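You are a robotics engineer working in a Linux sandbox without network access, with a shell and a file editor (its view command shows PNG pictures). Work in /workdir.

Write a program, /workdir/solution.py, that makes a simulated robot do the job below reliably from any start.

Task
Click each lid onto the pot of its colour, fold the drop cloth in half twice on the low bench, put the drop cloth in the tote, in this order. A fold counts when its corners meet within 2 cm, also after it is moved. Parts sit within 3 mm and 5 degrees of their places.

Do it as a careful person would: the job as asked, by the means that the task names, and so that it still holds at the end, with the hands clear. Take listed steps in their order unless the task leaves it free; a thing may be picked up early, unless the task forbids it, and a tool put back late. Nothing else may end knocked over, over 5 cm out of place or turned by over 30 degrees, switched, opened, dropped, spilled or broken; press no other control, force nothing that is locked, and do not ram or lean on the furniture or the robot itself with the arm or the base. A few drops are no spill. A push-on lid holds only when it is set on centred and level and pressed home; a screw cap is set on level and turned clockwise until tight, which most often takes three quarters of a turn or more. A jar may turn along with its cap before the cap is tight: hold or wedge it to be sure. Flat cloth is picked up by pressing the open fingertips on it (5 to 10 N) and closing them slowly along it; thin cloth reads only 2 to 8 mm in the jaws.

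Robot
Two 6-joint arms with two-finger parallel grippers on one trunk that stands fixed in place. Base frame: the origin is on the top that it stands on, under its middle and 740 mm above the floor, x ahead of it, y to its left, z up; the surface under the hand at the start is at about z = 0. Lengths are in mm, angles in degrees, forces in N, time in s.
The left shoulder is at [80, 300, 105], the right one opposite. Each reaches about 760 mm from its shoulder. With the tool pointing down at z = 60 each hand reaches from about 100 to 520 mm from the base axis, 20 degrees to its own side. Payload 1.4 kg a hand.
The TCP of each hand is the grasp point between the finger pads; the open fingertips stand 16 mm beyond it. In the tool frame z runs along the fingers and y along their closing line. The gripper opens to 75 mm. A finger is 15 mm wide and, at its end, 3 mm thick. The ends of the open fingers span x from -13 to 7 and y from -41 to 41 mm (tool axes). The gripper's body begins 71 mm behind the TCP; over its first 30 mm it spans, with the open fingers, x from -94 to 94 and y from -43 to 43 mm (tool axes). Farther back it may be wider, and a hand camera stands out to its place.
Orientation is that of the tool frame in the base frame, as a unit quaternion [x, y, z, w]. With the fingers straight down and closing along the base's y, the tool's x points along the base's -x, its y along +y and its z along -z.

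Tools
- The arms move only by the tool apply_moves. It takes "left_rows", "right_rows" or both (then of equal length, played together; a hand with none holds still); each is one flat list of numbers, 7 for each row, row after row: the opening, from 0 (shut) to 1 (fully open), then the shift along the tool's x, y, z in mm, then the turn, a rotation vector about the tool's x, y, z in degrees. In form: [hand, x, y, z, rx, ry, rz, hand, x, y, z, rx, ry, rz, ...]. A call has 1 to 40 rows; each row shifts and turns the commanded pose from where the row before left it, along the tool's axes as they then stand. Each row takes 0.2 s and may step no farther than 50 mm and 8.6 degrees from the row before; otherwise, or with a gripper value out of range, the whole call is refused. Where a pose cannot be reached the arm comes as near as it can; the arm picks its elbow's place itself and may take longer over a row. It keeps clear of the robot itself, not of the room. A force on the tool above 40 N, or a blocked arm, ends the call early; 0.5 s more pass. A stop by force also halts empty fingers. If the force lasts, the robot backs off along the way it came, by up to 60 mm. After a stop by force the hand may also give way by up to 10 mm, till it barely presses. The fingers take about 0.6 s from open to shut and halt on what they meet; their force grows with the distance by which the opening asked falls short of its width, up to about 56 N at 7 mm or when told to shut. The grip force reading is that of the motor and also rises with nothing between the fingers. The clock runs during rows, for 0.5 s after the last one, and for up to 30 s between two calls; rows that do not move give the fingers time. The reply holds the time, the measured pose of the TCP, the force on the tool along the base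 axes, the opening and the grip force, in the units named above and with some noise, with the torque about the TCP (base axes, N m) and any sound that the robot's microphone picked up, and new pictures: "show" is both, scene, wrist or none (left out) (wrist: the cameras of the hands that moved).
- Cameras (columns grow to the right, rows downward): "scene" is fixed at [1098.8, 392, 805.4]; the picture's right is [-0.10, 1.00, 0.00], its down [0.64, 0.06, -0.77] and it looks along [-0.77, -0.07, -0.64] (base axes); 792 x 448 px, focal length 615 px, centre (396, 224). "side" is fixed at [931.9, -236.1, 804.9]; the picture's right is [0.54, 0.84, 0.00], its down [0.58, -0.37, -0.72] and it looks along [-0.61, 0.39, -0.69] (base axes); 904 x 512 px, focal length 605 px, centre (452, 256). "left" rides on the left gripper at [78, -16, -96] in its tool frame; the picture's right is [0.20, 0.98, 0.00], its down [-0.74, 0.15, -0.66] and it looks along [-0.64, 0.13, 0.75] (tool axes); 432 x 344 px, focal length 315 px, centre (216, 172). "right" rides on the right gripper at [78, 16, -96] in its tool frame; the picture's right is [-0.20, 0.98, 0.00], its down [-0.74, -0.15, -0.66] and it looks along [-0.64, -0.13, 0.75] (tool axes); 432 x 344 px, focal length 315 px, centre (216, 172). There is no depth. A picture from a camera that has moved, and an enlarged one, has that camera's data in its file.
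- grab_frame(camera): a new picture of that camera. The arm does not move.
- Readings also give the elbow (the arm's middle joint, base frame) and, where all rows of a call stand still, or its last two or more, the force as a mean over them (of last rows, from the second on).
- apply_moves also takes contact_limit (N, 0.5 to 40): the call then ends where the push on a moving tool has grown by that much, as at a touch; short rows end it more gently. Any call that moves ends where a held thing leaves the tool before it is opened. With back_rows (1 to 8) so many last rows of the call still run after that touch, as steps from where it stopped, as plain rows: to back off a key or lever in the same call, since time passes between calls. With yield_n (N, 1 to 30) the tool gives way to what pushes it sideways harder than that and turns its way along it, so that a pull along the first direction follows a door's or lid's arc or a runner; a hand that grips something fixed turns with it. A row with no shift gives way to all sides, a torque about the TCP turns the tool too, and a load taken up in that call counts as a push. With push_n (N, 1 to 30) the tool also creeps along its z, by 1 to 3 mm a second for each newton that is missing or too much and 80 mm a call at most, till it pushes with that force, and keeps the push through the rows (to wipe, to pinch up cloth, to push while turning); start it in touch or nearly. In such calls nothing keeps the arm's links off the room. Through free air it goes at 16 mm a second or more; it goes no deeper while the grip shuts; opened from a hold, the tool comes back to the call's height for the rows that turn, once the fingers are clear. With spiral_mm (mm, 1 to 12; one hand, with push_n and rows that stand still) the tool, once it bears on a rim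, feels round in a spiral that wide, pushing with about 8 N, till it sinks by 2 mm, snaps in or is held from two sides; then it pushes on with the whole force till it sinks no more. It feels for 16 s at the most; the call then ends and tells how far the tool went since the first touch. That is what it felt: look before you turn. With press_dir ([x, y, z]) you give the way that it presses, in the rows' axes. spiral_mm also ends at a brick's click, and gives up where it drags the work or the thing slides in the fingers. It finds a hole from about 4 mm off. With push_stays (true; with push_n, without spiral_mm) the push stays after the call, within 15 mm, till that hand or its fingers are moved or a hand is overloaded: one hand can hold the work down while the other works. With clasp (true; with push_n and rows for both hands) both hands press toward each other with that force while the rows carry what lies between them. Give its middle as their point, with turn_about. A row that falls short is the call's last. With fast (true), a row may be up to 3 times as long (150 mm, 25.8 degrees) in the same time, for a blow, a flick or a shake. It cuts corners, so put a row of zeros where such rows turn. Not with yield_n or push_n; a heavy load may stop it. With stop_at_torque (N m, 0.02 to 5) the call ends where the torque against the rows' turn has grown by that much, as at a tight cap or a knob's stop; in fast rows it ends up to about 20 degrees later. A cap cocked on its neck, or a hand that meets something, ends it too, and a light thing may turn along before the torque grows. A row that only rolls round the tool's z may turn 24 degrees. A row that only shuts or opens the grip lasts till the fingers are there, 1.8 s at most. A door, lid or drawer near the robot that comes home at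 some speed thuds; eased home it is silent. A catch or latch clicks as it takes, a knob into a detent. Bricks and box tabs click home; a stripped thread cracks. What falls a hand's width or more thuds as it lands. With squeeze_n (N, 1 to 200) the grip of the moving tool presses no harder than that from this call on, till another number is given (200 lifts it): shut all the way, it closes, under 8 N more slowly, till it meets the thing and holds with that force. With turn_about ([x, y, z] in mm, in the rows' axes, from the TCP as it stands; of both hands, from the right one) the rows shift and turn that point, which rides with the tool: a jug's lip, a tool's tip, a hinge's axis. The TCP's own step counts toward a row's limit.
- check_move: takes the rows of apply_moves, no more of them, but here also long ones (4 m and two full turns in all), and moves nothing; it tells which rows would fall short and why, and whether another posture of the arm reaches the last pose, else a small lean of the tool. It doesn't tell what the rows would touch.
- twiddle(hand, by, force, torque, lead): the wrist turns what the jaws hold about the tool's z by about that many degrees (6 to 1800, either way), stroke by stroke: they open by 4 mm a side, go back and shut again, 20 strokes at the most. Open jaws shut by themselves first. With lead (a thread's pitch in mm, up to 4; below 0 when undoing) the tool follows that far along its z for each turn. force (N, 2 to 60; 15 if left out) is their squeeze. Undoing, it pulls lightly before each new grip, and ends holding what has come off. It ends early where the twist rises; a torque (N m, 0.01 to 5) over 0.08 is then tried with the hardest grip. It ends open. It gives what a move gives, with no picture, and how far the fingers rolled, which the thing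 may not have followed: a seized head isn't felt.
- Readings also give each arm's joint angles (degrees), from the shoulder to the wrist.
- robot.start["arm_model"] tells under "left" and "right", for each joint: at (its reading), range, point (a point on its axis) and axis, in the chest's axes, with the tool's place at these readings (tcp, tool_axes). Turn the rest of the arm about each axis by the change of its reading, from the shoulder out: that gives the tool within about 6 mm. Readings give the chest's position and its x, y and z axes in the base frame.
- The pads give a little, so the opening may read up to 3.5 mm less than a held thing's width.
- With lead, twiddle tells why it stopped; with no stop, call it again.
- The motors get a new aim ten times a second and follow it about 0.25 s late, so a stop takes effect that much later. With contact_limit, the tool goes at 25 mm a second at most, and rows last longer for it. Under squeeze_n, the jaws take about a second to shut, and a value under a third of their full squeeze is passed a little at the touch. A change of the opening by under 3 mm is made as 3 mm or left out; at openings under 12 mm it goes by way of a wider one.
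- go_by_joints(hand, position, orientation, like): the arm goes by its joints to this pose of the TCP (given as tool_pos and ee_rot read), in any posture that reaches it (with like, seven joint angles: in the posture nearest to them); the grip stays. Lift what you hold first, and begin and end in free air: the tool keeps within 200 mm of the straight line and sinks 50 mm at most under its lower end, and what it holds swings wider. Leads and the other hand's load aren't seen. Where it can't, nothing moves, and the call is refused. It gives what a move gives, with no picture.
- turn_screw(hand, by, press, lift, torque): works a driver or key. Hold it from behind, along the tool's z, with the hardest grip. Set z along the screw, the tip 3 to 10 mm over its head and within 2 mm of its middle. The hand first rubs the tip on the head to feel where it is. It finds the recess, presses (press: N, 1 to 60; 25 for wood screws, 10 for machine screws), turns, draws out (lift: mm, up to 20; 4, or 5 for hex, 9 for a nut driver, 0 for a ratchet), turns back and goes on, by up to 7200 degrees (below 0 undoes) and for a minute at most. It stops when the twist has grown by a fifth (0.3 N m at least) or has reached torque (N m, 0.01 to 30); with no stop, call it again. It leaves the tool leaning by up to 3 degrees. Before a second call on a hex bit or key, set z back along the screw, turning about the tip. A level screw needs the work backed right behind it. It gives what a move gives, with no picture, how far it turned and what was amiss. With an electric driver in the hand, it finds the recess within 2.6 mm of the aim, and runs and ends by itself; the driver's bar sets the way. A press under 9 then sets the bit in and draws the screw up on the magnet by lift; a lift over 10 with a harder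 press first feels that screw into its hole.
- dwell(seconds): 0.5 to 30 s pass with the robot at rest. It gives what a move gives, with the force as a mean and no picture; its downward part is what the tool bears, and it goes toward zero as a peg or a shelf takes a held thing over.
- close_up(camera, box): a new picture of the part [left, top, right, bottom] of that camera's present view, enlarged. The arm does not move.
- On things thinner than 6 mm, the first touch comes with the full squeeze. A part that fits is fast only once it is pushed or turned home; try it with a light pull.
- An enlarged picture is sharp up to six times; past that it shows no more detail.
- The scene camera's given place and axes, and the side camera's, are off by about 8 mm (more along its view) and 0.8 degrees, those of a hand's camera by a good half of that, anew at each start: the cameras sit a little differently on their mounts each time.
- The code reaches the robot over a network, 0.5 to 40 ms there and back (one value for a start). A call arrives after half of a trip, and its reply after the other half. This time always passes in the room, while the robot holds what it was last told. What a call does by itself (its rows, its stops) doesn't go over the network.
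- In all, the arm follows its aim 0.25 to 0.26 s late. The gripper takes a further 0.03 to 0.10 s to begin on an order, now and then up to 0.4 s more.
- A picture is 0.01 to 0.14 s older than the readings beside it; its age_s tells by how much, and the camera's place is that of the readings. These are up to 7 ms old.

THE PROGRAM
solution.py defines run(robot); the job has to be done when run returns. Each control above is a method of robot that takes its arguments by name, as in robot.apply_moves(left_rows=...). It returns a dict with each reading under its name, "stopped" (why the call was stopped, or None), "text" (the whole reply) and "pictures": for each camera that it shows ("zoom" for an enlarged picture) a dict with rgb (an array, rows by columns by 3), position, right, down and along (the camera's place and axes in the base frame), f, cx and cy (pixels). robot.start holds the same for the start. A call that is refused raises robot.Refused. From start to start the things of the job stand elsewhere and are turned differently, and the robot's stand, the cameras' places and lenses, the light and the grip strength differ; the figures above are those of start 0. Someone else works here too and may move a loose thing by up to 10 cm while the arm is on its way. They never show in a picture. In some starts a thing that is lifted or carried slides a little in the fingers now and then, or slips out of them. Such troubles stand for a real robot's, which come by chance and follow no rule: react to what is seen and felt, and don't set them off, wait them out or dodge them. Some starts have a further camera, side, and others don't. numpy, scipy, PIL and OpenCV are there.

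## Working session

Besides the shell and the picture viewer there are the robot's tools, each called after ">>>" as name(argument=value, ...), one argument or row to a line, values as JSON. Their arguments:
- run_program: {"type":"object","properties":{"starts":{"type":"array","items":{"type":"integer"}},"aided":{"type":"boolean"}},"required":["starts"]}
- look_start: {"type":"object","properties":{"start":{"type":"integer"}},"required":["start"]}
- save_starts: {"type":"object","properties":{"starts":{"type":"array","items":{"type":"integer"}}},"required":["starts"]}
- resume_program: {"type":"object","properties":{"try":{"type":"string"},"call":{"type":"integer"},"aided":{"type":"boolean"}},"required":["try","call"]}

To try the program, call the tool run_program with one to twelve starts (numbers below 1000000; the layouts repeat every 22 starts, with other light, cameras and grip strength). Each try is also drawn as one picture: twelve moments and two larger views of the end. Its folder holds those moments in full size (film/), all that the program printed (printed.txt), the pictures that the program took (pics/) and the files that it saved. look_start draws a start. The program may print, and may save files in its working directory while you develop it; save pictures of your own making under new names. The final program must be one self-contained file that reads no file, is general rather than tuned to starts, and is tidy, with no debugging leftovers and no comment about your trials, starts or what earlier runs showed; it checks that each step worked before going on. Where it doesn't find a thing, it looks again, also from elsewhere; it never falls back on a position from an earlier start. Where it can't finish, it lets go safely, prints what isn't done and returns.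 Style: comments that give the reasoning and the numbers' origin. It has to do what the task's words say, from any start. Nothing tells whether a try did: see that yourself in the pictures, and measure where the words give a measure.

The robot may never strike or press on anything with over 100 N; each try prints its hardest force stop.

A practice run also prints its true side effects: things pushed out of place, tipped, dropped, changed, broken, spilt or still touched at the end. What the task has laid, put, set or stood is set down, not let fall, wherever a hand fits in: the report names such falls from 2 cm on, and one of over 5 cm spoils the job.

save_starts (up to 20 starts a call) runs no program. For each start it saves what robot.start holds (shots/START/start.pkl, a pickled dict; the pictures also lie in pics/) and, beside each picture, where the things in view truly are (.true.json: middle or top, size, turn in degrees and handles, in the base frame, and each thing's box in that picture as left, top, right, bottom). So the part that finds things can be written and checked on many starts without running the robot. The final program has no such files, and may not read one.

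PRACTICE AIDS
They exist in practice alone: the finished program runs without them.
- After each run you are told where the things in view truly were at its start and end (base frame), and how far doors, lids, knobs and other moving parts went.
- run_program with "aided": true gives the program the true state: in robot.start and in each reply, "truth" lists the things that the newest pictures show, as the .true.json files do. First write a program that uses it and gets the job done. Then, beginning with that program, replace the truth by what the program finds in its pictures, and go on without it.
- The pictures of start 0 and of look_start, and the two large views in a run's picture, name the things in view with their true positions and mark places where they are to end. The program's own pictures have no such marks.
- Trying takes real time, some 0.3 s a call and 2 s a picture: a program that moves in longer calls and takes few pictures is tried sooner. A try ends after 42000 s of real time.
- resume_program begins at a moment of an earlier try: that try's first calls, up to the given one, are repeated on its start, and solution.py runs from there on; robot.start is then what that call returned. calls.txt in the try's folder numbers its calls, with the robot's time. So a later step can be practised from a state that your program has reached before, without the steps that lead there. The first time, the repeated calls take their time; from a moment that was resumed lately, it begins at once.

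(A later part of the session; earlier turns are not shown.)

View /workdir/view/a.png

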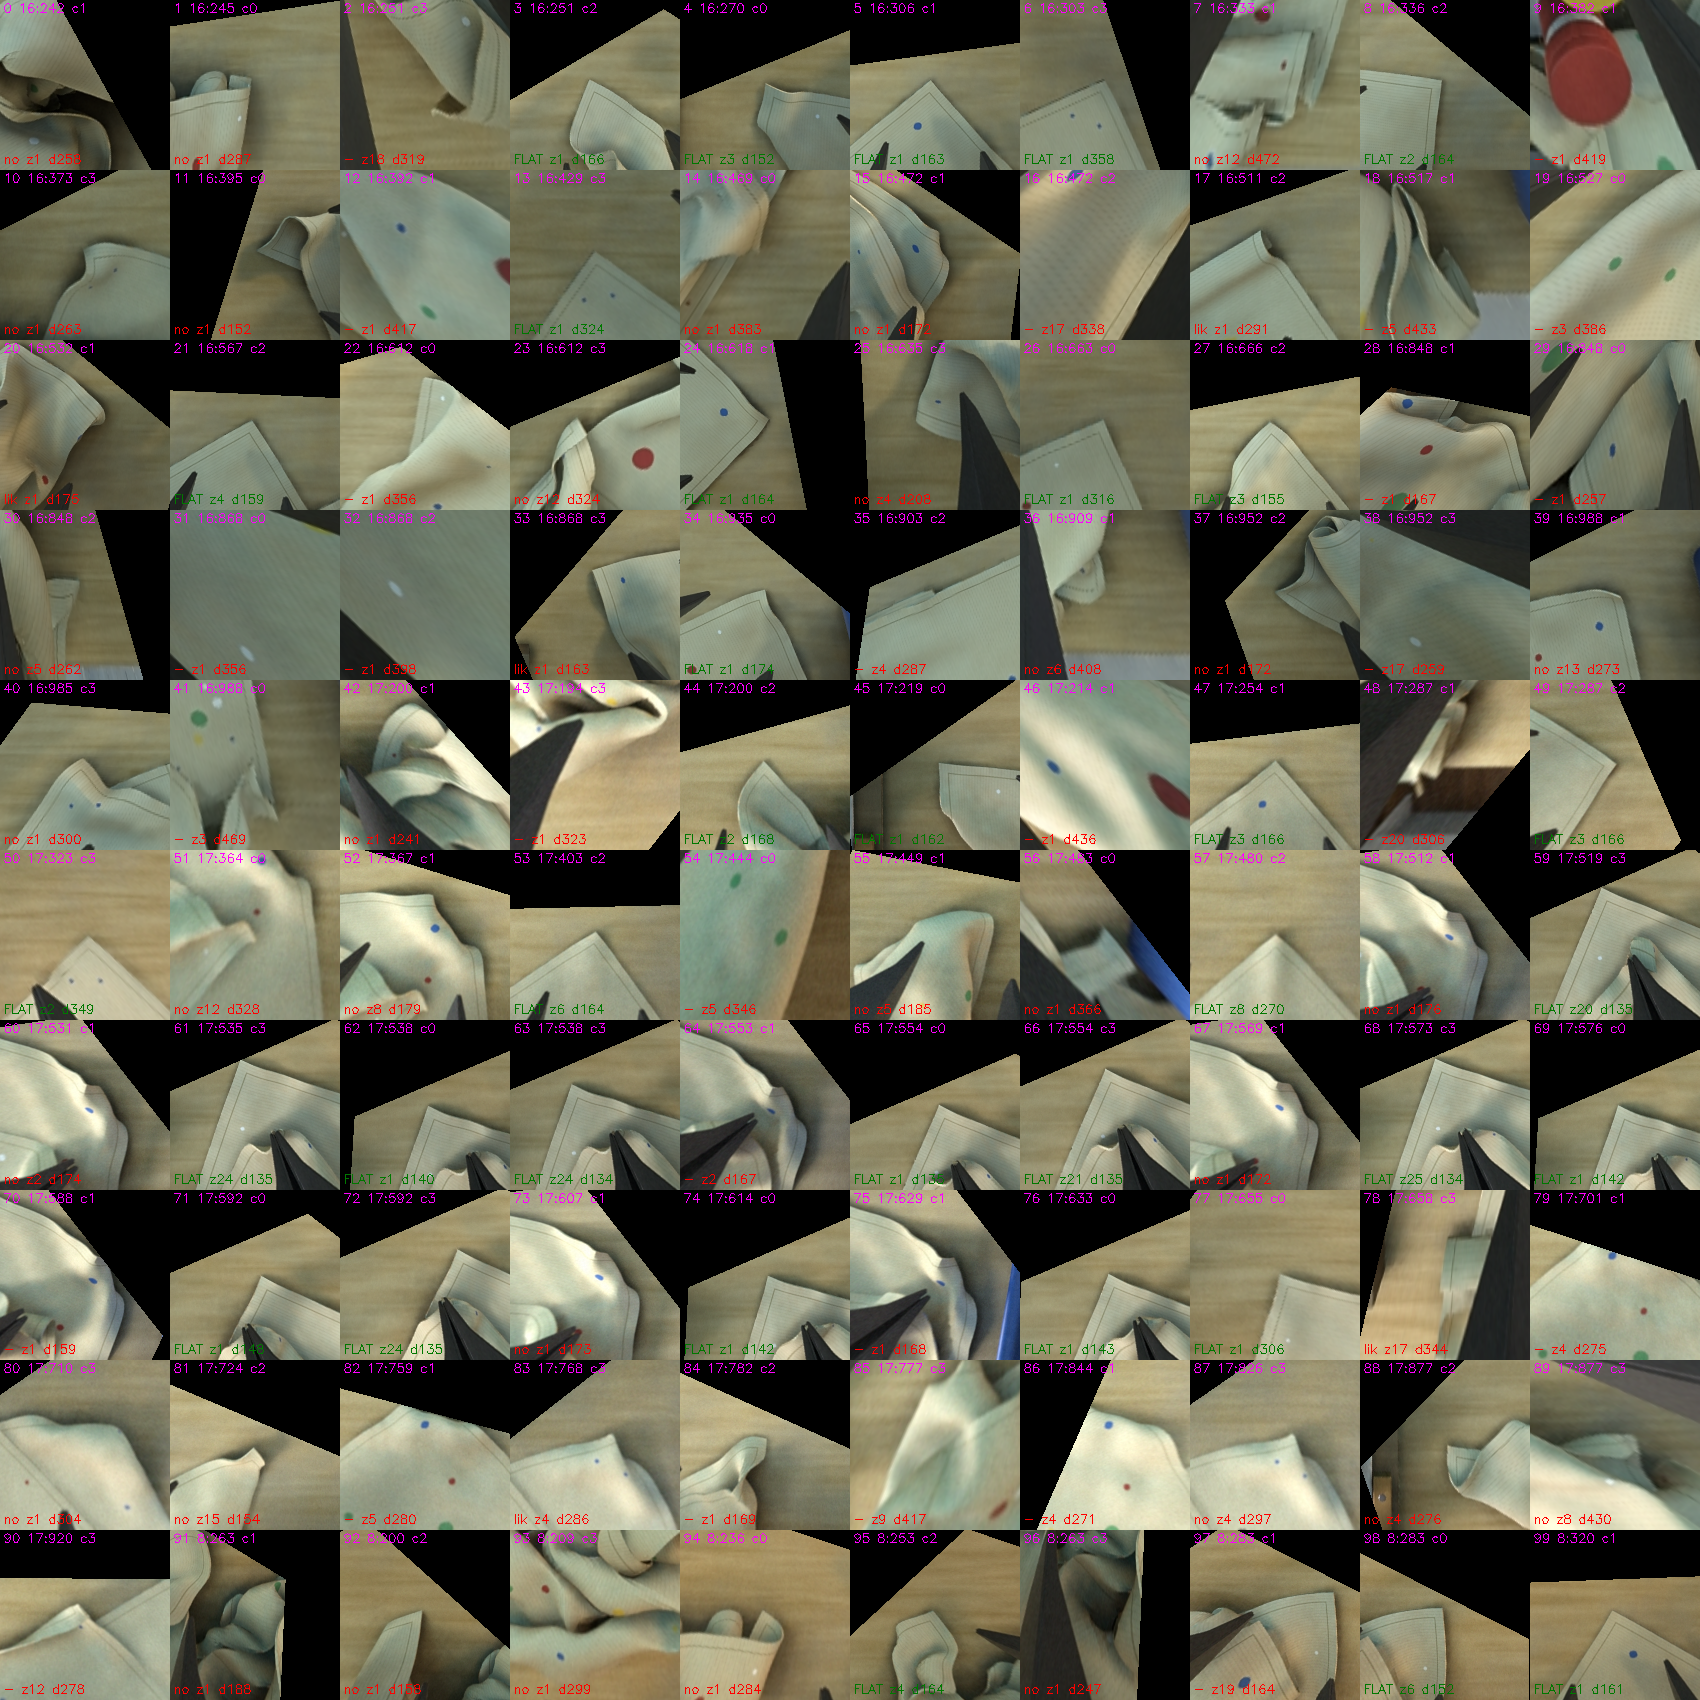

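```bash
cd /workdir/dev; python3 - <<'E'
import pickle,sys
sys.path.insert(0,'.')
from kept import *
ev=pickle.load(open('cd.pkl','rb'))[:236]
ev=[e for e in ev[91:] if e['j'] in (1,3) and e['c'][2]<16]
pickle.dump(ev,open('cd.pkl','wb'));print(len(ev))
E
python3 cv.py 0 100; cd ..; for s in 2; do grep -E "TROUBLE|^.{0,12}##|laid|landed|behind|saved|strain|: fit |frame" runs/079_start$s/notes.txt | grep -v "carry" | sed -E "s/sides \[[^]]*\]//; s/, /,/g" | cut -c1-170 | grep -vE "hang|flaps|frame"; done
```

```text
65
65
367: ## end t=583 [[348,-57,1],[387,-160,1],[319,-244,12],[417,-239,46]]  [('r',0,42,4.4,'r')]
386: ## tail 230 t=624 [[309,-122,150],[300,-155,128],[280,4,10],[263,-134,1]]  [('l',2,16,2.0,'N'),('r',0,51,3.7,'r')]
401: ## span 397 t=654 [[395,-346,491],[341,-406,473],[362,17,543],[380,-262,362]]  [('l',2,26,1.7,'N'),('r',0,42,3.7,'r')]
421: landed [ 22.9 -52.9   1. ] True
429: ## span 309 t=707 [[333,-308,97],[356,42,94],[359,20,538],[377,-251,526]]  [('l',2,26,1.7,'N'),('r',3,17,1.7,'F')]
449: landed [-15.6 -54.9   1. ] True
466: ## span 593 t=776 [[366,-496,536],[478,-354,325],[363,49,534],[453,-158,326]]  [('l',2,25,1.7,'N'),('r',0,29,2.7,'F')]
488: landed [-26.5 -15.7   1. ] True
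497: ## span 293 t=838 [[351,-259,542],[355,16,537],[364,-4,110],[397,-310,150]]  [('l',1,29,2.7,'F'),('r',0,30,2.7,'F')]
505: ## half t=853 [[622,-186,228],[469,82,214],[280,-89,7],[553,-282,3]]  [('l',1,24,2.7,'F'),('r',0,27,2.4,'F')]
505: fit 18.25 2 [282.  -93.8   0. ] [2.2 1.9 0. ] 40.00
505: laid [10.6 39.4] [40.7 39.4] sags [30. 30.]
505: TROUBLE the left arm cannot reach
507: ## trouble t=853 [[622,-186,228],[469,82,214],[280,-89,7],[553,-282,3]]  [('l',1,24,2.7,'F'),('r',0,27,2.4,'F')]
528: ## tail 376 t=907 [[459,112,44],[432,115,356],[302,25,1],[324,-43,12]]  [('l',1,34,2.7,'F'),('r',3,20,3.7,'N')]
539: ## span 460 t=932 [[477,-103,323],[349,58,542],[372,-334,550],[357,-384,526]]  [('l',1,35,2.7,'F'),('r',3,21,3.4,'N')]
564: TROUBLE no corner of the cloth lies flat
566: ## trouble t=974 [[388,-69,1],[402,81,114],[605,-242,13],[620,-304,32]]  [('l',1,28,2.7,'F')]
584: ## tail 368 t=1019 [[439,127,64],[434,117,364],[321,70,2],[327,-37,13]]  [('l',1,33,2.7,'F'),('r',3,22,2.7,'N')]
601: ## span 593 t=1054 [[398,-124,300],[353,57,530],[360,-340,316],[360,-495,539]]  [('l',1,35,2.4,'F'),('r',3,23,1.7,'N')]
625: TROUBLE no corner of the cloth lies flat
627: ## trouble t=1094 [[325,-233,1],[406,-12,141],[361,-379,1],[451,-527,13]]  [('l',1,27,2.4,'F')]
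667: ## end t=1159 [[325,-233,1],[408,-16,22],[361,-379,1],[451,-526,13]]  [('r',1,35,2.4,'r')]
697: ## tail 287 t=1236 [[241,-72,10],[300,-145,200],[211,30,5],[273,88,0]]  [('l',3,20,2.4,'r'),('r',1,29,2.4,'r')]
712: ## span 462 t=1266 [[441,-348,315],[360,-413,525],[339,-39,429],[376,-2,546]]  [('l',3,20,2.4,'r'),('r',1,24,2.4,'r')]
732: landed [ 6.8 83.   1. ] True
740: ## span 262 t=1324 [[315,62,112],[353,-231,102],[368,-227,534],[374,-7,543]]  [('l',3,14,2.4,'r'),('r',2,15,2.0,'F')]
760: landed [-8.5  6.3  1. ] True
778: ## span 559 t=1397 [[456,-343,303],[368,-482,530],[367,-110,322],[390,-6,502]]  [('l',3,43,2.4,'r'),('r',1,20,2.0,'F')]
800: landed [-66.9 -32.1   1. ] True
809: ## span 299 t=1454 [[358,22,538],[374,-246,532],[364,-281,104],[335,53,132]]  [('l',0,29,2.0,'F'),('r',1,21,2.0,'F')]
817: ## half t=1468 [[466,82,214],[627,-183,204],[440,-359,1],[253,-63,16]]  [('l',0,23,2.0,'F'),('r',1,18,2.0,'F')]
817: fit 14.22 3 [269.8 -94.3   0. ] [2.  2.9 0. ] 29.67
827: laid [  0.3 -30.3] [34.1 32.6] sags [30. 30.]
836: ## half t=1506 [[448,105,221],[608,-153,224],[462,-347,1],[260,-62,16]]  [('l',0,22,2.0,'F'),('r',1,19,2.0,'F')]
836: fit 16.33 1 [255.7 -64.7   0. ] [0. 0. 0.] 33.00
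846: laid [ 5.8 -5.8] [1.7 1.5] sags [30.3  7.2]
855: ## half t=1544 [[446,109,217],[606,-153,229],[474,-340,1],[269,-58,16]]  [('l',0,22,1.7,'F'),('r',1,19,2.0,'F')]
855: fit 12.43 9 [267.1 -59.5   0. ] [4.5 5.2 0. ] 34.11
865: laid [18.1 13. ] [4. 4.] sags [34.6  2.9]
874: ## half t=1581 [[445,111,206],[604,-151,221],[452,-358,2],[259,-67,16]]  [('l',0,22,1.7,'F'),('r',1,19,2.0,'F')]
874: fit 16.51 4 [255.7 -65.9   0. ] [3.6 3.7 0. ] 31.50
884: strain 0.50 planned 0.50
889: ## put t=1606 [[368,-12,29],[557,-278,9],[445,-361,1],[258,-67,16]]  []
922: ## nipped t=1662 [[354,-26,26],[542,-291,9],[434,-347,17],[270,-69,21]]  [('l',3,24,1.7,'F'),('r',2,22,1.4,'F')]
931: ## half t=1679 [[222,-31,2],[388,-344,1],[631,-186,241],[464,82,251]]  [('l',3,26,1.7,'F'),('r',2,20,1.4,'F')]
931: fit 15.05 3 [233.1 -31.8   0. ] [6.2 3.5 0. ] 27.00
931: laid [  6.1 -42.8] [-38.2 -41.6] sags [0. 0.]
940: ## half t=1697 [[279,-125,2],[499,-399,3],[664,-219,276],[488,51,242]]  [('l',3,26,1.7,'F'),('r',2,10,1.4,'F')]
940: fit 15.48 3 [ 289.2 -124.6    0. ] [2.3 3.3 0. ] 37.00
940: laid [-1.1 11.1] [70.  69.8] sags [  4.6 -32.1]
949: ## half t=1716 [[240,-73,1],[462,-351,1],[626,-161,269],[447,107,248]]  [('l',3,28,1.7,'F'),('r',2,10,1.4,'F')]
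949: fit 11.64 9 [244.6 -65.1   0. ] [ 9.5 16.5  0. ] 36.33
953: strain 6.76 planned 6.32
959: ## placed t=1733 [[233,-76,1],[461,-353,1],[459,-325,11],[277,-67,29]]  [('l',3,26,1.7,'F'),('r',2,9,1.4,'F')]
963: ## folded t=1737 [[233,-76,1],[461,-353,1],[456,-338,9],[247,-69,23]]  []
977: behind 448.64066 of 2457
983: ## placed t=1772 [[254,-77,16],[447,-349,1],[441,-334,8],[254,-68,33]]  [('r',0,13,2.0,'r')]
996: behind 908.5054 of 1280
1000: ## placed t=1798 [[214,-75,1],[442,-346,1],[436,-331,9],[243,-70,31]]  [('r',3,23,1.7,'r')]
1012: behind 2631.3242 of 2724
1016: ## placed t=1823 [[204,-73,8],[429,-342,1],[423,-328,9],[234,-67,29]]  [('r',3,26,1.7,'r')]
1029: behind 386.26572 of 1866
1034: ## placed t=1849 [[221,-75,12],[416,-339,1],[410,-324,9],[220,-65,28]]  [('r',0,7,2.0,'r')]
1047: behind 601.97754 of 2131
1051: ## placed t=1872 [[208,-77,19],[402,-333,1],[397,-321,8],[209,-71,25]]  [('r',0,12,2.4,'r')]
1053: TROUBLE a corner of the cloth is not to be had
1055: ## trouble t=1876 [[170,-75,6],[402,-333,1],[397,-321,8],[191,-73,14]]  []
```

View /workdir/view/a.png

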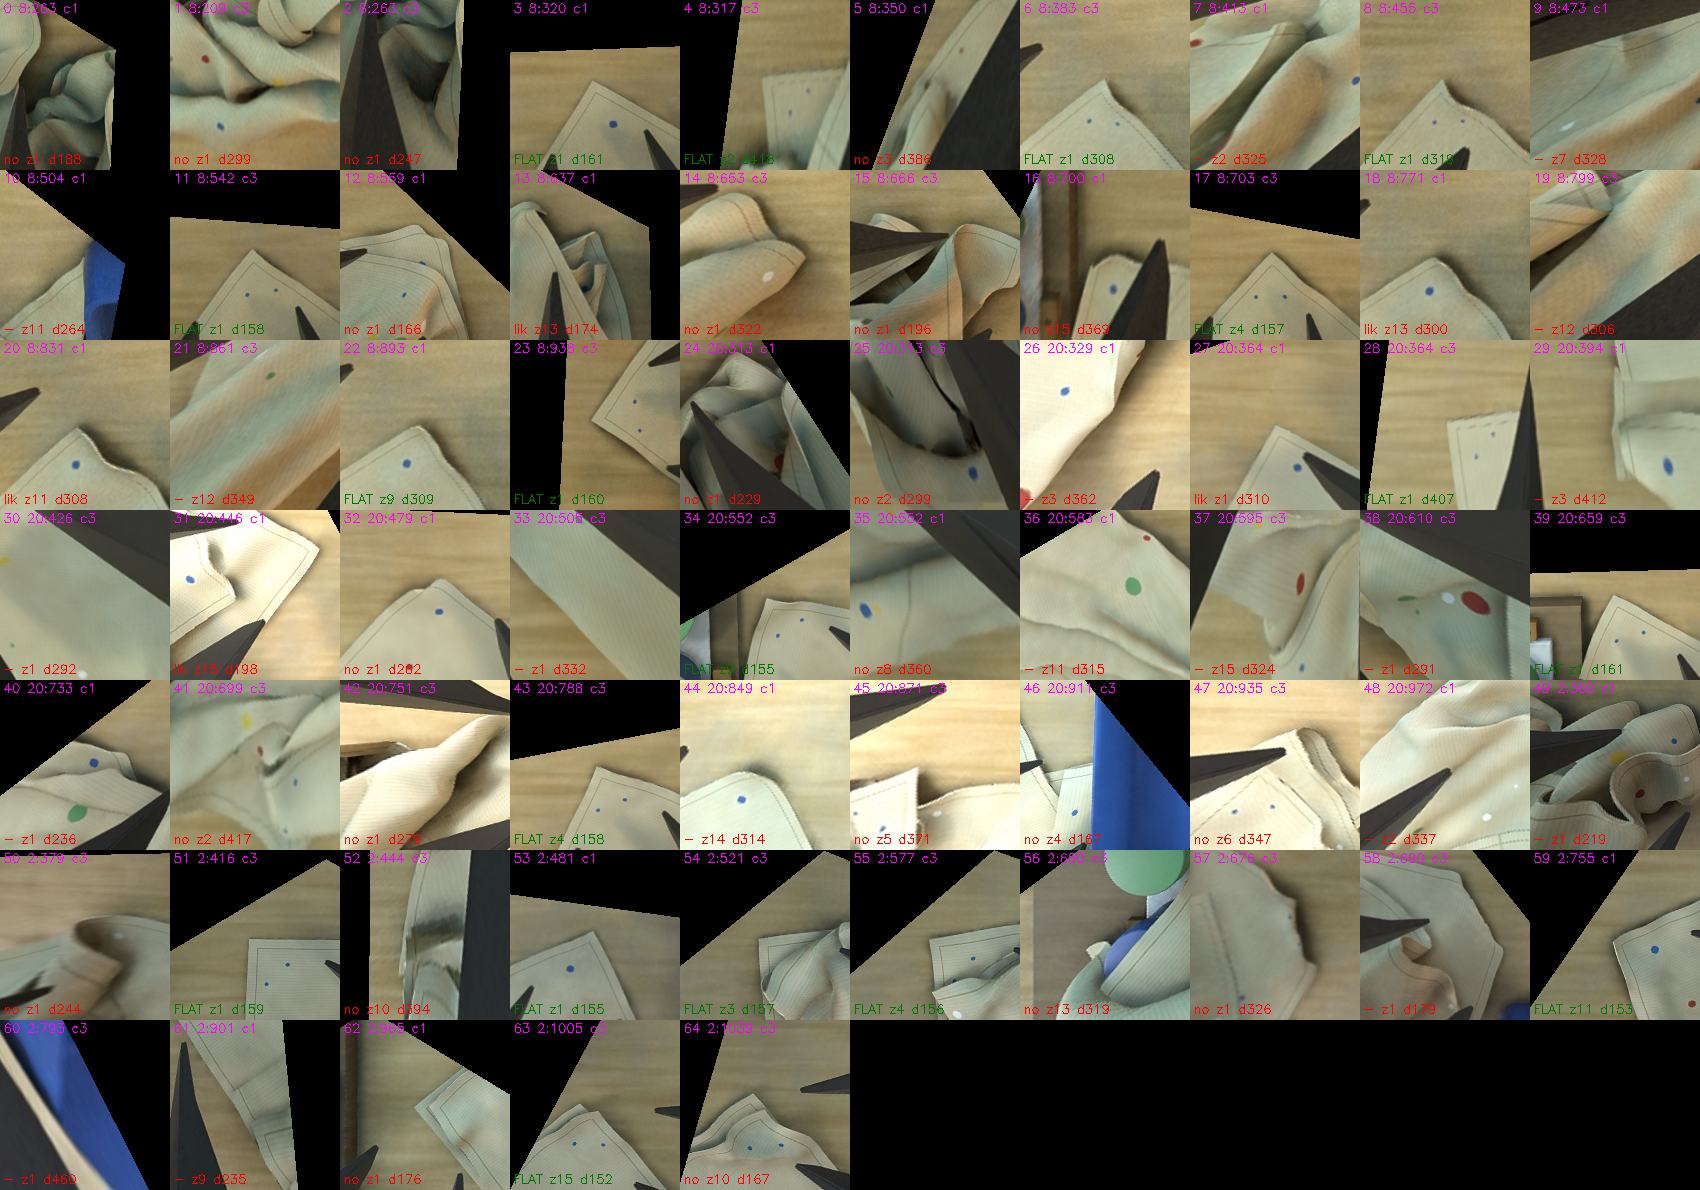

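```bash
cd /workdir; cat dev/replay.py dev/rp.py dev/pl.py dev/lay.py dev/pl10.py full.sh mk.sh; cat src/j_stow.py; tail -12 runs/079_start0/notes.txt | cut -c1-220; head -20 exp/lab_stow.py
```

```text
"python3 replay.py RUNPREFIX : runs solution.py on the recorded replies"
import sys,glob,pickle,runpy,cv2
def records(prefix):
    d=glob.glob('/workdir/runs/'+prefix+'*')[0];f=open(d+'/replies.pkl','rb');out=[]
    files=sorted(glob.glob(d+'/pics/*.png'),key=lambda f:int(f.split('/')[-1].split('_')[0]))
    while True:
        try: out.append(pickle.load(f))
        except EOFError: return out
        for c,p in out[-1][2]['pictures'].items():
            for k in [k for k in files if k.endswith('_'+c+'.png')]:
                im=cv2.imread(k)[:,:,::-1];files.remove(k)
                if int(im.sum(dtype='int64'))==p['rgb']: p['rgb']=im.copy();p['file']=k;break
class End(BaseException): pass
class Replay:
    replay=True
    class Refused(Exception): pass
    def __init__(s,prefix,stop=None):
        s.rec=records(prefix)[:stop];s.start=s.rec[0][2];s.n=0;s.truth=s.start.get('truth')
    def __getattr__(s,name):
        def call(**k):
            s.n+=1
            if s.n>=len(s.rec): raise End('record ends')
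            if s.rec[s.n][0]!=name: raise End(f'call {s.n} differs: {name} for {s.rec[s.n][0]}')
            if s.rec[s.n][2].get('truth'): s.truth=s.rec[s.n][2]['truth']
            return s.rec[s.n][2]
        return call
if __name__=='__main__':
    try: runpy.run_path('/workdir/solution.py')['run'](Replay(sys.argv[1]))
    except End as e: print('END',e)
"""rp.py RUN arm first last: replies"""
import pickle,sys,numpy as np
np.set_printoptions(precision=1,suppress=True,linewidth=170)
def reps(run):
    h=open(f'/workdir/runs/{run}/replies.pkl','rb');out=[]
    while True:
        try: out.append(pickle.load(h))
        except EOFError: return out
R=reps(sys.argv[1]);a=sys.argv[2]
for i in range(int(sys.argv[3]),int(sys.argv[4])+1):
    n,k,r=R[i]
    if a+'_joint angles' in r:
        rows=np.reshape(k.get(a+'_rows',[]),(-1,7))
        print(i,n,r['clock'],r[a+'_joint angles'],r[a+'_tool_pos'],r[a+'_force'],len(rows),rows[:1],[l[:230] for l in r['text'].split('\n') if 'reach' in l])
# planners on saved states
import sys,pickle,glob,time,numpy as np
import lib
np.set_printoptions(precision=0,suppress=True,linewidth=170)
def state(pat,kind,name='state'):
    class U(pickle.Unpickler):
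        def persistent_load(s,n): return None if n=='robot' else getattr(lib,n)
    d=U(open(glob.glob('/workdir/runs/%s/%s.pkl'%(pat,name))[0],'rb')).load()
    m=kind.__new__(kind);m.__dict__.update(d);m.__dict__.setdefault('lid_side',np.array([0,-1.,0]));m.things=m.bodies
    return m
if __name__=='__main__':
  for st in (1,5,11,15,16,18,31):
    m=state('035_start%d'%st,lib.Spreader);print(st,m.board_pose[0],m.middle,m.near.name);t=time.time()
    for f in (lambda:m.plan_tail(m.near,m.far,530),lambda:m.plan_tail(m.far,m.near,560),m.plan_flaps):
        try: f()
        except lib.Trouble as e: print(e)
    print(time.time()-t)
# synthetic states for all layouts
from pl import *
import lib,copy,types
from lib import *
LAY=pickle.load(open('layouts.pkl','rb'))
def layout(n,kind=None):
    m=state('049_start4',kind or lib.Folder,'once')
    b,t,yaw=LAY[n];b=np.array([b[0],b[1],0.])
    for k in ('middle','near'): m.__dict__.pop(k,None)
    m.board=b;m.lid_side=np.array([0,-1.,0])
    m.pots={c:Pot(c,b+[dx,36,12],Pot.GIVE) for c,dx in zip('abcd',(-100,-33,33,100))}
    m.capped={c:Lid(c,at_height(p.place,47),Lid.GIVE) for c,p in m.pots.items()};m.lids={}
    m.tote=Tote('blue',np.array([t[0],t[1],0.]),Tote.GIVE,(yaw-90)*DEG);m.things=m.bodies
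    for a in m.arms: a.errors.value[:]=0;a.local[:]=0;a.slack=0;a.hold=None
    return m
from lay import *
lib.note=lambda *a:None
out={}
S=900;k=0.62
ims=[]
for n in range(22):
    m=layout(n);far,near=m.far,m.near
    f=m.plan_fold();side=m.side_of(f);out[n]=(f.origin,f.yaw,f.side)
    im=np.full((560,420,3),255,np.uint8)
    px=lambda p:(int(210+ -0*p[0]+(p[0]-330)*.42),int(330-p[1]*.38))
    def poly(P,c,t=1): cv2.polylines(im,[np.array([px(p) for p in P])],True,c,t)
    b=m.board;poly([b+[sx*155,sy*85,0] for sx,sy in((1,1),(1,-1),(-1,-1),(-1,1))],(0,0,0))
    t=m.tote;poly([t.place+t.axes@[sx*155,sy*120,0] for sx,sy in((1,1),(1,-1),(-1,-1),(-1,1))],(0,0,255),2)
    Q=[side(200,240),side(200,0),side(35,0),side(35,240)]
    poly(Q,(0,160,0),2);cv2.circle(im,px(Q[0]),5,(255,0,0),-1)
    poly([f(0,0),f(0,330),f(240,330),f(240,0)],(180,180,180))
    for a in m.arms: cv2.circle(im,px(a.base),25,(0,0,0))
    cv2.line(im,px([b[0]+235,-900]),px([b[0]+235,900]),(0,0,0))
    cv2.putText(im,str(n),(5,20),0,.7,(255,0,255),2);ims.append(im[:, 60:380])
    print(n,'V',Q[0][:2],'yaw %.0f'%(side.yaw/DEG),'tote',t.place[:2],'%.0f'%(heading(t.axes[:,0])/DEG),flush=True)
pickle.dump(out,open('folds.pkl','wb'))
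ims+= [ims[0]*0]*2
from PIL import Image
Image.fromarray(np.vstack([np.hstack(ims[i:i+8]) for i in (0,8,16)])).resize((1920,1260)).save('/workdir/view/a.png')
cd /workdir; sed 's/^def run(robot)/def main(robot)/' src/z_run.py | sh mk.sh
cd /workdir; cat exp/util.py - > exp/_x.py; python3 build.py exp/_x.py


# ----------------------------------------------------------------------------
# Stowing: only one arm reaches into the tote. Hung from one hand the layers would fan out,
# so the hand drags the cloth over the rim, where friction keeps them together.
# ----------------------------------------------------------------------------

# The fingertips' ways in the tote's axes: along its length, toward its far wall, and up. They are
# low, or the side corners would hang and tuck under. The last legs swing the cloth round, till its
# long side lies along the tote's. Led by the fold's end, the open corners run 150 mm to the side
# and must still cross the near wall; led by the centre, they trail and need a wider swing.
WAY_BY_FOLD_END = ((-5, -150, 80), (3, -80, 72), (18, 0, 55), (55, 62, 35), (118, 78, 25))
WAY_BY_CENTRE = ((-45, -145, 82), (-45, -60, 74), (-25, 66, 52), (45, 80, 36), (118, 80, 26))
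HITCH = 180.0  # dragged by a corner, the cloth turns like a trailer of this length


class Stower(Folder):
    def plan_drag(self, arm, stops, trail):
        """Postures for these stops. The hand turns along with the cloth, which at first trails
        at this heading."""
        tail, tip, postures = arm.tip + HITCH * along(trail), arm.tip, [arm.q]
        for stop in stops:
            for tip in np.linspace(tip, stop, 10):
                tail = tip + HITCH * unit(at_height(tail - tip, 0))
            # Out of reach, the hand stays short of its stop.
            for short in (0, 15, 30, 45):
                with suppress(Trouble):
                    postures.append(self.upright(arm, stop - short * unit(at_height(stop - arm.base, 0)),
                                                 heading(tail - tip) + arm.hold.yaw, postures[-1]))
                    break
            else:
                raise Trouble("the tote is out of reach")
        return postures

    def cloth_on_rim(self):
        """How long a part of the tote's rim shows its colour to no fixed camera."""
        tote, middle = self.tote, Tote.HALF - Tote.WALL / 2
        turning = np.array([(1, 1), (-1, 1), (-1, -1), (1, -1), (1, 1)]) * middle
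        rim = tote.place + np.c_[through(turning, 25), np.full(100, Tote.HEIGHT)] @ tote.axes.T
        seen, blue = np.zeros((2, 100), bool)
        for shot in self.fixed_shots(box_corners(tote.place + 30 * UP, [220, 200, 30])):
            keep(self, shot, 'rim')
            near = rim[:, None] + np.vstack([4 * RING[::12], 9 * RING[::12], -8 * UP])
            seen |= shot.sees(rim)
            blue |= shot.sees(rim) & (shot.sample(shot.scores["blue"], near).max(1) > 0.4)
        note('rim', seen.sum(), np.flatnonzero(seen & ~blue))
        return (seen & ~blue).mean() * 4 * middle.sum()

    def draw_in(self, lower):
        """Presses on the cloth and slides it along its diagonal toward the robot."""
        arm, (frame, width) = self.near, self.frame_of(lower)
        way = unit(frame(-SHORT / 2, width) - frame(0))
        place = frame(-SHORT / 2, width) - 75 * way
        tool = self.plan_touch(arm, place, heading(place - arm.base), opening=40)
        self.set_jaws({arm: 40})
        self.among(self.drapes(35), lambda: self.travel(arm, arm.for_tip(place + 42 * UP, tool)))
        # The arm gives 3 mm to the newton, so this presses with about 6 N and lags by 25 mm.
        stops = place + np.array([[0], [120], [100]]) * way + np.array([[-12], [-12], [60]]) * UP
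        for stop in stops:
            self.straight(arm, stop - tool @ TIP, tool, speed=60, rest=1)
            note('slide', arm.tip, self.reply[arm.name + '_force'])
        self.among(self.drapes(50), lambda: self.park(frame(0)[None], [arm]))
        return {arm: Corner(corner.place + 95 * way, corner.inward) for arm, corner in lower.items()}

    def plan_stow(self, lower):
        """Of the two closed corners, the one that points at the tote leads: a pinch there need
        not get every layer, since the folds join them. Gives it, its pinch and the hand's stops."""
        tote, (frame, width) = self.tote, self.frame_of(lower)
        if along(frame.yaw) @ (tote.place - frame(0)) > 0:
            corner, pinch, way = lower[self.far], scoop(26, np.pi), WAY_BY_FOLD_END
        else:
            corner = Corner(frame(-SHORT / 2), self.inward(self.far, frame))
            pinch, way = scoop(20, np.pi), WAY_BY_CENTRE
        signs = np.sign([tote.axes[:, 0] @ (frame(0) - frame(0, width)),
                         tote.axes[:, 1] @ (tote.place - corner.place), 1])
        stops = at_height(tote.place, 0) + way * signs @ tote.axes.T
        # The first pull keeps within 60 degrees of the corner's own way, or it would fold it over.
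        off = np.clip(wrap(heading(stops[0] - corner.place) - corner.inward - np.pi), -60 * DEG, 60 * DEG)
        first = pinch.place(corner) - 50 * along(corner.inward + off)
        first[2] = np.clip(120 - self.room(first), 25, 85)
        return corner, pinch, [first, *stops]

    def stow(self, lower):
        """Whether the cloth has come to lie within the tote's walls."""
        self.look_for_tote()
        tote = self.tote
        arm = min(self.arms, key=lambda arm: norm(arm.base - tote.place))
        corner, pinch, stops = self.plan_stow(lower)
        # The corner may lie 20 mm farther out than it seems.
        if self.strain_at_bench(arm, pinch.place(corner) + 20 * unit(corner.place - arm.base),
                                corner.inward + np.pi, spread=20, alone=True)[0] > 25:
            corner, pinch, stops = self.plan_stow(self.draw_in(lower))
        corner = self.take_stack(arm, corner, pinch, layered=True, spread=20)
        see(self, 'scooped')
        postures = self.plan_drag(arm, stops, corner.inward)
        for k in range(1, len(postures)):
            path = through(postures[k - 1:k + 1], 12)
            note('clear', self.clearance(arm, path, touch=30).min())
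            if not self.follow({arm: path}, 90, rest=1):
                raise Trouble(f"the cloth was not carried through: {self.stop}")
            see(self, 'stow %d' % k)
        # Raising the hand draws the cloth's tail in.
        for up in (100, 130):
            if self.cloth_on_rim() > 25:
                high = self.upright(arm, at_height(arm.tip, up), yaw_of(arm.pose[1]), arm.q)
                self.follow({arm: through([arm.q, high, arm.q], 12)}, 90, rest=1)
                see(self, 'drawn')
        self.lift_off([arm])
        self.carry({arm: [at_height(arm.tip - 30 * unit(at_height(arm.tip - arm.base, 0)), 130)]})
        self.among(self.drapes(70), lambda: self.park(square_round(tote.place, 150, 100, 30), [arm]))
        see(self, 'stowed')
        return self.cloth_on_rim() <= 25
476: tote 1.00 [343.5 746.2   0. ]
476: TROUBLE the arms find no room for the cloth
478: ## trouble t=250 [[292, 377, 1], [366, 292, 1], [316, 182, 6], [492, 251, 2]] sides [112 120 189 236] []
480: tote 1.00 [343.4 746.2   0. ]
480: TROUBLE the arms find no room for the cloth
482: ## trouble t=250 [[292, 377, 1], [366, 292, 1], [316, 182, 6], [492, 251, 2]] sides [112 120 189 236] []
484: tote 1.00 [343.4 746.2   0. ]
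484: TROUBLE the arms find no room for the cloth
486: ## trouble t=250 [[292, 377, 1], [366, 292, 1], [316, 182, 6], [492, 251, 2]] sides [112 120 189 236] []
488: tote 1.00 [343.5 746.2   0. ]
488: TROUBLE the arms find no room for the cloth
490: ## trouble t=250 [[292, 377, 1], [366, 292, 1], [316, 182, 6], [492, 251, 2]] sides [112 120 189 236] []
def main(robot):
    m=load(robot,'052_start4',Folder,'twice');m.take(robot.start);side=m.side;a=m.near
    corner=Corner(V(307,279,1),side.yaw-135*DEG)
    cross(m,a,corner,50,18,5,22,10);keep(m,m.hand_shot(a),'shut');see(m,'shut')
    u=along(15*DEG);v=along(105*DEG);T=lambda p,q,z:at_height(m.tote.place,z)+p*u+q*v
    y0=yaw_of(a.wish)/DEG;note('yaw',y0)
    def wish(y,l): return {a:tool_axes((y0+y)*DEG,l*DEG)}
    m.carry({a:[V(315,280,25)]},speed=50);keep(m,m.hand_shot(a),'up');see(m,'0')
    m.carry({a:[V(340,330,35),V(400,400,60)]},wish(-10,10),speed=70);see(m,'1')
    m.carry({a:[T(40,-150,85),T(55,-70,90)]},wish(-20,15),speed=70);see(m,'2')
    m.carry({a:[T(50,20,70),T(20,70,55)]},wish(5,20),speed=70);see(m,'3')
    m.carry({a:[T(-40,85,35),T(-100,72,14)]},wish(30,15),speed=70,rest=1);see(m,'4')
    m.let_go([a])
    m.set_jaws({a:JAW})
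    for p,d in ((m.tote.place*[1,1,0],380),(T(-110,80,0),220)):
        s=m.look_at(a,p,heading(p-a.base),m.drapes(70),d)
        if s: keep(m,s,'look')
    see(m,'end');save(m,'in')
```

```bash
cd /workdir; cat src/b_motion.py
```

```text
# ----------------------------------------------------------------------------
# Moving the arms
# ----------------------------------------------------------------------------

ROW_SHIFT, ROW_TURN = 49.0, 8.4 * DEG  # just under what apply_moves allows


def joint_line(q0, q1):
    steps = int(np.abs(q1 - q0).max() / (1.5 * DEG)) + 2
    return np.linspace(q0, q1, steps)


def pose_line(pose0, pose1, steps=None):
    """Places and tool axes on the straight way between two poses."""
    (p0, r0), (p1, r1) = pose0, pose1
    rotvec = to_rotvec(r0.T @ r1)
    steps = steps or int(max(norm(p1 - p0) / 5, norm(rotvec) / (1.5 * DEG))) + 2
    t = np.linspace(0, 1, steps)[:, None]
    return p0 + (p1 - p0) * t, r0 @ from_rotvec(rotvec * t)


def box_distance(points, centre, yaw, half):
    local = np.abs((points - centre) @ turn(2, yaw)) - half
    return norm(np.maximum(local, 0)) + np.minimum(local.max(-1), 0)


def post_distance(points, centre, radius, top):
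    """Distance to an upright cylinder that stands on the bench."""
    out = norm(points[..., :2] - centre[:2]) - radius
    up = points[..., 2] - top
    return np.hypot(np.maximum(out, 0), np.maximum(up, 0)) + np.minimum(np.maximum(out, up), 0)


class Mover:
    """Plays paths of true joint angles, and knows what the arms may run into."""

    def __init__(self, robot):
        self.robot = robot
        self.reply = robot.start
        self.left, self.right = Arm("left", robot.start), Arm("right", robot.start)
        self.arms = (self.left, self.right)
        self.things = []  # each has a method distance(points)
        self.sounds = ""
        self.stop = None  # why the last move was cut short

    def other(self, arm):
        return self.right if arm is self.left else self.left

    # -- clearance ------------------------------------------------------------

    def clearance(self, arm, q, opening=None, ignore=(), touch=0.0):
        """The arm's least gap to the things, the bench and the robot's fixed parts. The
        fingertips' gap to the bench counts as wider by touch."""
        q = np.nan_to_num(q)
        centres, radii = arm.bulk(q, opening)
        gap = centres[..., 2] + touch * (radii < 6)
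        for thing in self.things:
            if thing not in ignore:
                gap = np.minimum(gap, thing.distance(centres))
        # The trunk is a post on a foot. A higher bench with bottles stands behind it. The
        # radii include the 25 mm or so by which check_move keeps off the robot's own parts.
        origin = np.zeros(3)
        gap = np.minimum(gap, post_distance(centres, origin, 85, 115))
        gap = np.minimum(gap, post_distance(centres, origin, 50, 1500))
        gap = np.minimum(gap, centres[..., 0] + 140)
        gap = np.minimum(gap, post_distance(centres, self.other(arm).base, 75, 170))
        own = post_distance(centres[..., LINK_SPHERES:, :], arm.base, 78, 170)
        upper = norm(centres[..., LINK_SPHERES:, None, :] - centres[..., None, 1:4, :])
        own = np.minimum(own, upper.min(-1) - 62)
        # The two spheres at the shoulder never leave the arm's own foot.
        return np.minimum((gap - radii)[..., 2:].min(-1), (own - radii[LINK_SPHERES:]).min(-1))

    def gap_between(self, arm, q, q_other=None):
        """The least gap between this arm at q and the other one."""
        other = self.other(arm)
        a, ra = arm.bulk(np.nan_to_num(q))
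        b, rb = other.bulk(other.q if q_other is None else np.nan_to_num(q_other))
        keep = (ra > 8) | (ra < 2)  # the fingers' middles add nothing here
        d = norm(a[..., keep, None, :] - b[..., None, keep, :]) - ra[keep, None] - rb[keep]
        return d.min((-1, -2)) - 30  # the robot refuses to bring its arms nearer

    def is_free(self, arm, q, gap=15.0, **options):
        q = np.asarray(q)
        free = np.atleast_1d(arm.room_in_joints(q) > 2.5 * DEG)
        q = np.atleast_2d(q)
        if free.any():
            free[free] = self.clearance(arm, q[free], **options) > gap
        if free.any():
            free[free] = self.gap_between(arm, q[free]) > 15
        return free

    # -- playing rows ---------------------------------------------------------

    def send(self, aims, grips=None, **options):
        """Takes each arm's aims, one a row. False if the robot stopped on the way."""
        count = len(next(iter(aims.values())))
        poses = {arm: arm.forward(np.vstack([arm.aim, aims[arm]])) for arm in aims}
        rows = {arm: [] for arm in aims}
        stride = 3 if options.get("fast") else 1
        for k in range(count):
            steps = {arm: (p[k + 1] - p[k], to_rotvec(r[k].T @ r[k + 1]))
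                     for arm, (p, r) in poses.items()}
            parts = int(max(max(norm(shift) / ROW_SHIFT, norm(rotvec) / ROW_TURN)
                            for shift, rotvec in steps.values()) / stride) + 1
            for arm, (shift, rotvec) in steps.items():
                if grips and arm in grips:
                    arm.grip = float(np.clip(grips[arm][k], 0, 1))
                for i in range(parts):
                    axes = poses[arm][1][k] @ from_rotvec(rotvec * i / parts)
                    rows[arm].append([arm.grip, *(shift @ axes / parts), *(rotvec / parts / DEG)])
        for first in range(0, len(next(iter(rows.values()))), 40):
            try:
                self.take(self.robot.apply_moves(**options, **{
                    arm.name + "_rows": np.round(rows[arm][first:first + 40], 4).ravel().tolist()
                    for arm in rows}))
                short = "out of reach" in self.reply["text"]
                self.stop = self.reply["stopped"] or ("out of reach" if short else None)
            except self.robot.Refused as refusal:
                self.stop = str(refusal)
                note('refused', refusal)
            if self.stop:
                for arm in aims:
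                    self.reset_aim(arm)
                return False
        for arm in aims:
            arm.aim = np.array(aims[arm][-1])
        return True

    def reset_aim(self, arm):
        """After a stop the robot's own aim is unknown. Going to where the hand is sets it."""
        try:
            self.take(self.robot.go_by_joints(
                hand=arm.name, position=self.reply[arm.name + "_tool_pos"],
                orientation=self.reply[arm.name + "_ee_rot"]))
        except self.robot.Refused:
            pass
        arm.aim, arm.lead = arm.reading.copy(), np.zeros(6)

    def take(self, reply):
        self.reply = reply
        self.sounds += " ".join(line for line in reply["text"].split("\n") if "heard" in line)
        for arm in self.arms:
            arm.read(reply)

    def follow(self, paths, speed=180.0, rest=0, ease=(2, 3)):
        """Plays paths of true joint angles (of equal length) together, at this speed of
        the TCP in mm/s, easing in and out over so many rows. Each joint's aim leads by its
        friction."""
        cost = 0
        for arm, path in paths.items():
            if arm.room_in_joints(path).min() < min(arm.room_in_joints(arm.q), 0) - 0.5 * DEG:
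                raise Trouble(f"the {arm.name} arm cannot reach")
            place, tool = arm.forward(path)
            angle = norm(to_rotvec(np.swapaxes(tool[:-1], 1, 2) @ tool[1:]))
            angle = np.maximum(angle, np.abs(np.diff(path, axis=0)).max(1) / 1.5)
            cost = np.maximum(cost, np.maximum(norm(np.diff(place, axis=0)) / (0.2 * speed),
                                               angle / (DEG * np.clip(speed / 25, 3, 7.5))))
        cost = np.r_[0, np.cumsum(cost + 1e-9)]
        rows = np.arange(1, int(cost[-1] + sum(ease) / 2) + 1)
        pace = np.minimum(1, np.minimum(rows / ease[0], rows[::-1] / ease[1]))
        marks = np.cumsum(pace) / pace.sum() * cost[-1]
        aims = {}
        for arm, path in paths.items():
            wanted = arm.read_angles(np.stack([np.interp(marks, cost, j) for j in path.T], 1))
            trail = arm.friction(wanted)
            trail[:, 0] += BACKLASH
            now = arm.reading - [arm.slack, 0, 0, 0, 0, 0]
            # What friction does not explain of the present lag is sag; it holds nearby.
            sag = np.clip(arm.aim - arm.reading - arm.lead, -1.5 * DEG, 1.5 * DEG)
            leads = []
            for step, most in zip(np.diff(np.vstack([now, wanted]), axis=0), trail):
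                # The lead builds up over the first half degree of a joint's travel.
                arm.lead = np.clip(arm.lead + 4 * step, -most, most)
                arm.slack = np.clip(arm.slack + 4 * step[0], -BACKLASH, BACKLASH)
                leads.append(arm.lead)
            fade = np.exp(-norm(wanted - now) / (40 * DEG))[:, None]
            aims[arm] = np.clip(wanted + leads + sag * fade, arm.low, arm.high)
            aims[arm] = np.vstack([aims[arm]] + [aims[arm][-1]] * rest)
        return self.send(aims)

    def wait(self, arm, rows=2):
        return self.send({arm: [arm.aim] * rows})

    def set_jaws(self, openings, rows=1):
        """Brings the jaws of these arms to these widths in so many rows."""
        grips = {arm: np.linspace(arm.grip, width / JAW, rows + 1)[1:]
                 for arm, width in openings.items()}
        return self.send({arm: [arm.aim] * rows for arm in openings}, grips)

    def straight(self, arm, place, tool=None, speed=120.0, rest=0):
        pose = arm.pose
        line = pose_line(pose, (place, pose[1] if tool is None else tool))
        return self.follow({arm: arm.inverse(*line)}, speed, rest)

    def nudge(self, arm, shift):
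        """A small, exact shift of the fingertips by the three big joints. A joint that turns
        back must first wind its spring through the friction; that is done in parts, so that
        it does not overshoot."""
        step = np.linalg.solve(arm.jacobian(arm.q, arm.tip)[:, :3], shift)
        step[np.abs(step) < 0.04 * DEG] = 0
        way, most = np.sign(step), arm.friction(arm.q)[:3] + [BACKLASH, 0, 0]
        wound = way * arm.lead[:3] / most
        lead = np.where(way == 0, arm.lead[:3], way * most * np.clip(wound + 0.25, 0.25, 1))
        start, before = arm.aim, arm.reading
        aim = start + np.r_[0.9 * step + lead - arm.lead[:3], 0, 0, 0]
        played = self.send({arm: [start + (aim - start) * t for t in (0.5, 0.85, 1, 1)]})
        moved = (arm.reading - before)[:3]
        slack = np.clip(arm.slack + moved[0], -BACKLASH, BACKLASH)
        moved[0] -= slack - arm.slack
        arm.slack = slack
        arm.lead[:3] = np.where(way * moved > 0.05 * DEG, way * most,
                                np.clip(lead + 0.9 * step, -most, most))
        return played

    def settle(self, arm, tip, tolerance=1.5, tries=4):
        for _ in range(tries):
            error = tip - arm.tip
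            pushing = norm(self.reply[arm.name + "_force"]) > 12
            if norm(error) < tolerance or pushing or not self.nudge(arm, error):
                break

    def bear(self, arm, force, rest_aim, rows=3):
        """Winds the joints' springs so that the fingertips push with just this force. A
        plain shift of the soft arm into the work would also drag it sideways."""
        aim = rest_aim + arm.jacobian(arm.q, arm.tip).T @ force / STIFFNESS
        return self.send({arm: np.linspace(arm.aim, aim, rows + 1)[1:]})

    # -- free travel ----------------------------------------------------------

    def route(self, arm, goal):
        """A clear path to the goal: the straight one in the joints, or over postures
        with the hand raised and drawn in."""
        start = arm.q

        def wide_enough(gaps, way):
            """25 mm, or near an end of the way as much as is there."""
            ends = np.minimum(gaps[0] + 0.1 * way, max(gaps[-1], 4) + 0.1 * (way[-1] - way))
            return np.all(gaps > np.minimum(25, ends - 4))

        def raised(q, shoulder, elbow):
            pitch = min(-8 * DEG, q[1:4].sum() - (shoulder + elbow) * DEG)
            return np.r_[q[0], shoulder * DEG, elbow * DEG, pitch, 0.5 * q[4], q[5]]

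        def lifted(q, by):
            return q - np.array([0, by, by, -by / 2, 0, 0]) * DEG

        options = [[]]
        for by in (6, 12, 20):
            options += [[lifted((start + goal) / 2, by)], [lifted(start, by), lifted(goal, by)]]
        for posture in ((0, -15), (-20, 0), (-35, 15)):
            high = [raised(start, *posture), raised(goal, *posture)]
            options += [high, [lifted(start, 8), *high, lifted(goal, 8)]]
        for vias in options:
            stops = [start, *(np.clip(via, *arm.ends(6 * DEG)) for via in vias), goal]
            path = np.vstack([joint_line(a, b) for a, b in zip(stops, stops[1:])])
            way = np.r_[0, np.cumsum(norm(np.diff(arm.forward(path)[0], axis=0)))]
            if (wide_enough(self.clearance(arm, path), way)
                    and wide_enough(self.gap_between(arm, path), way)):
                return path
        return None

    def travel(self, arm, goal, speed=240.0, rest=0):
        for _ in range(2):
            path = self.route(arm, goal)
            if path is None:
                raise Trouble(f"no clear way for the {arm.name} arm")
            if self.follow({arm: path}, speed, rest):
                return
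        raise Trouble(f"the {arm.name} arm was stopped: {self.stop}")
```

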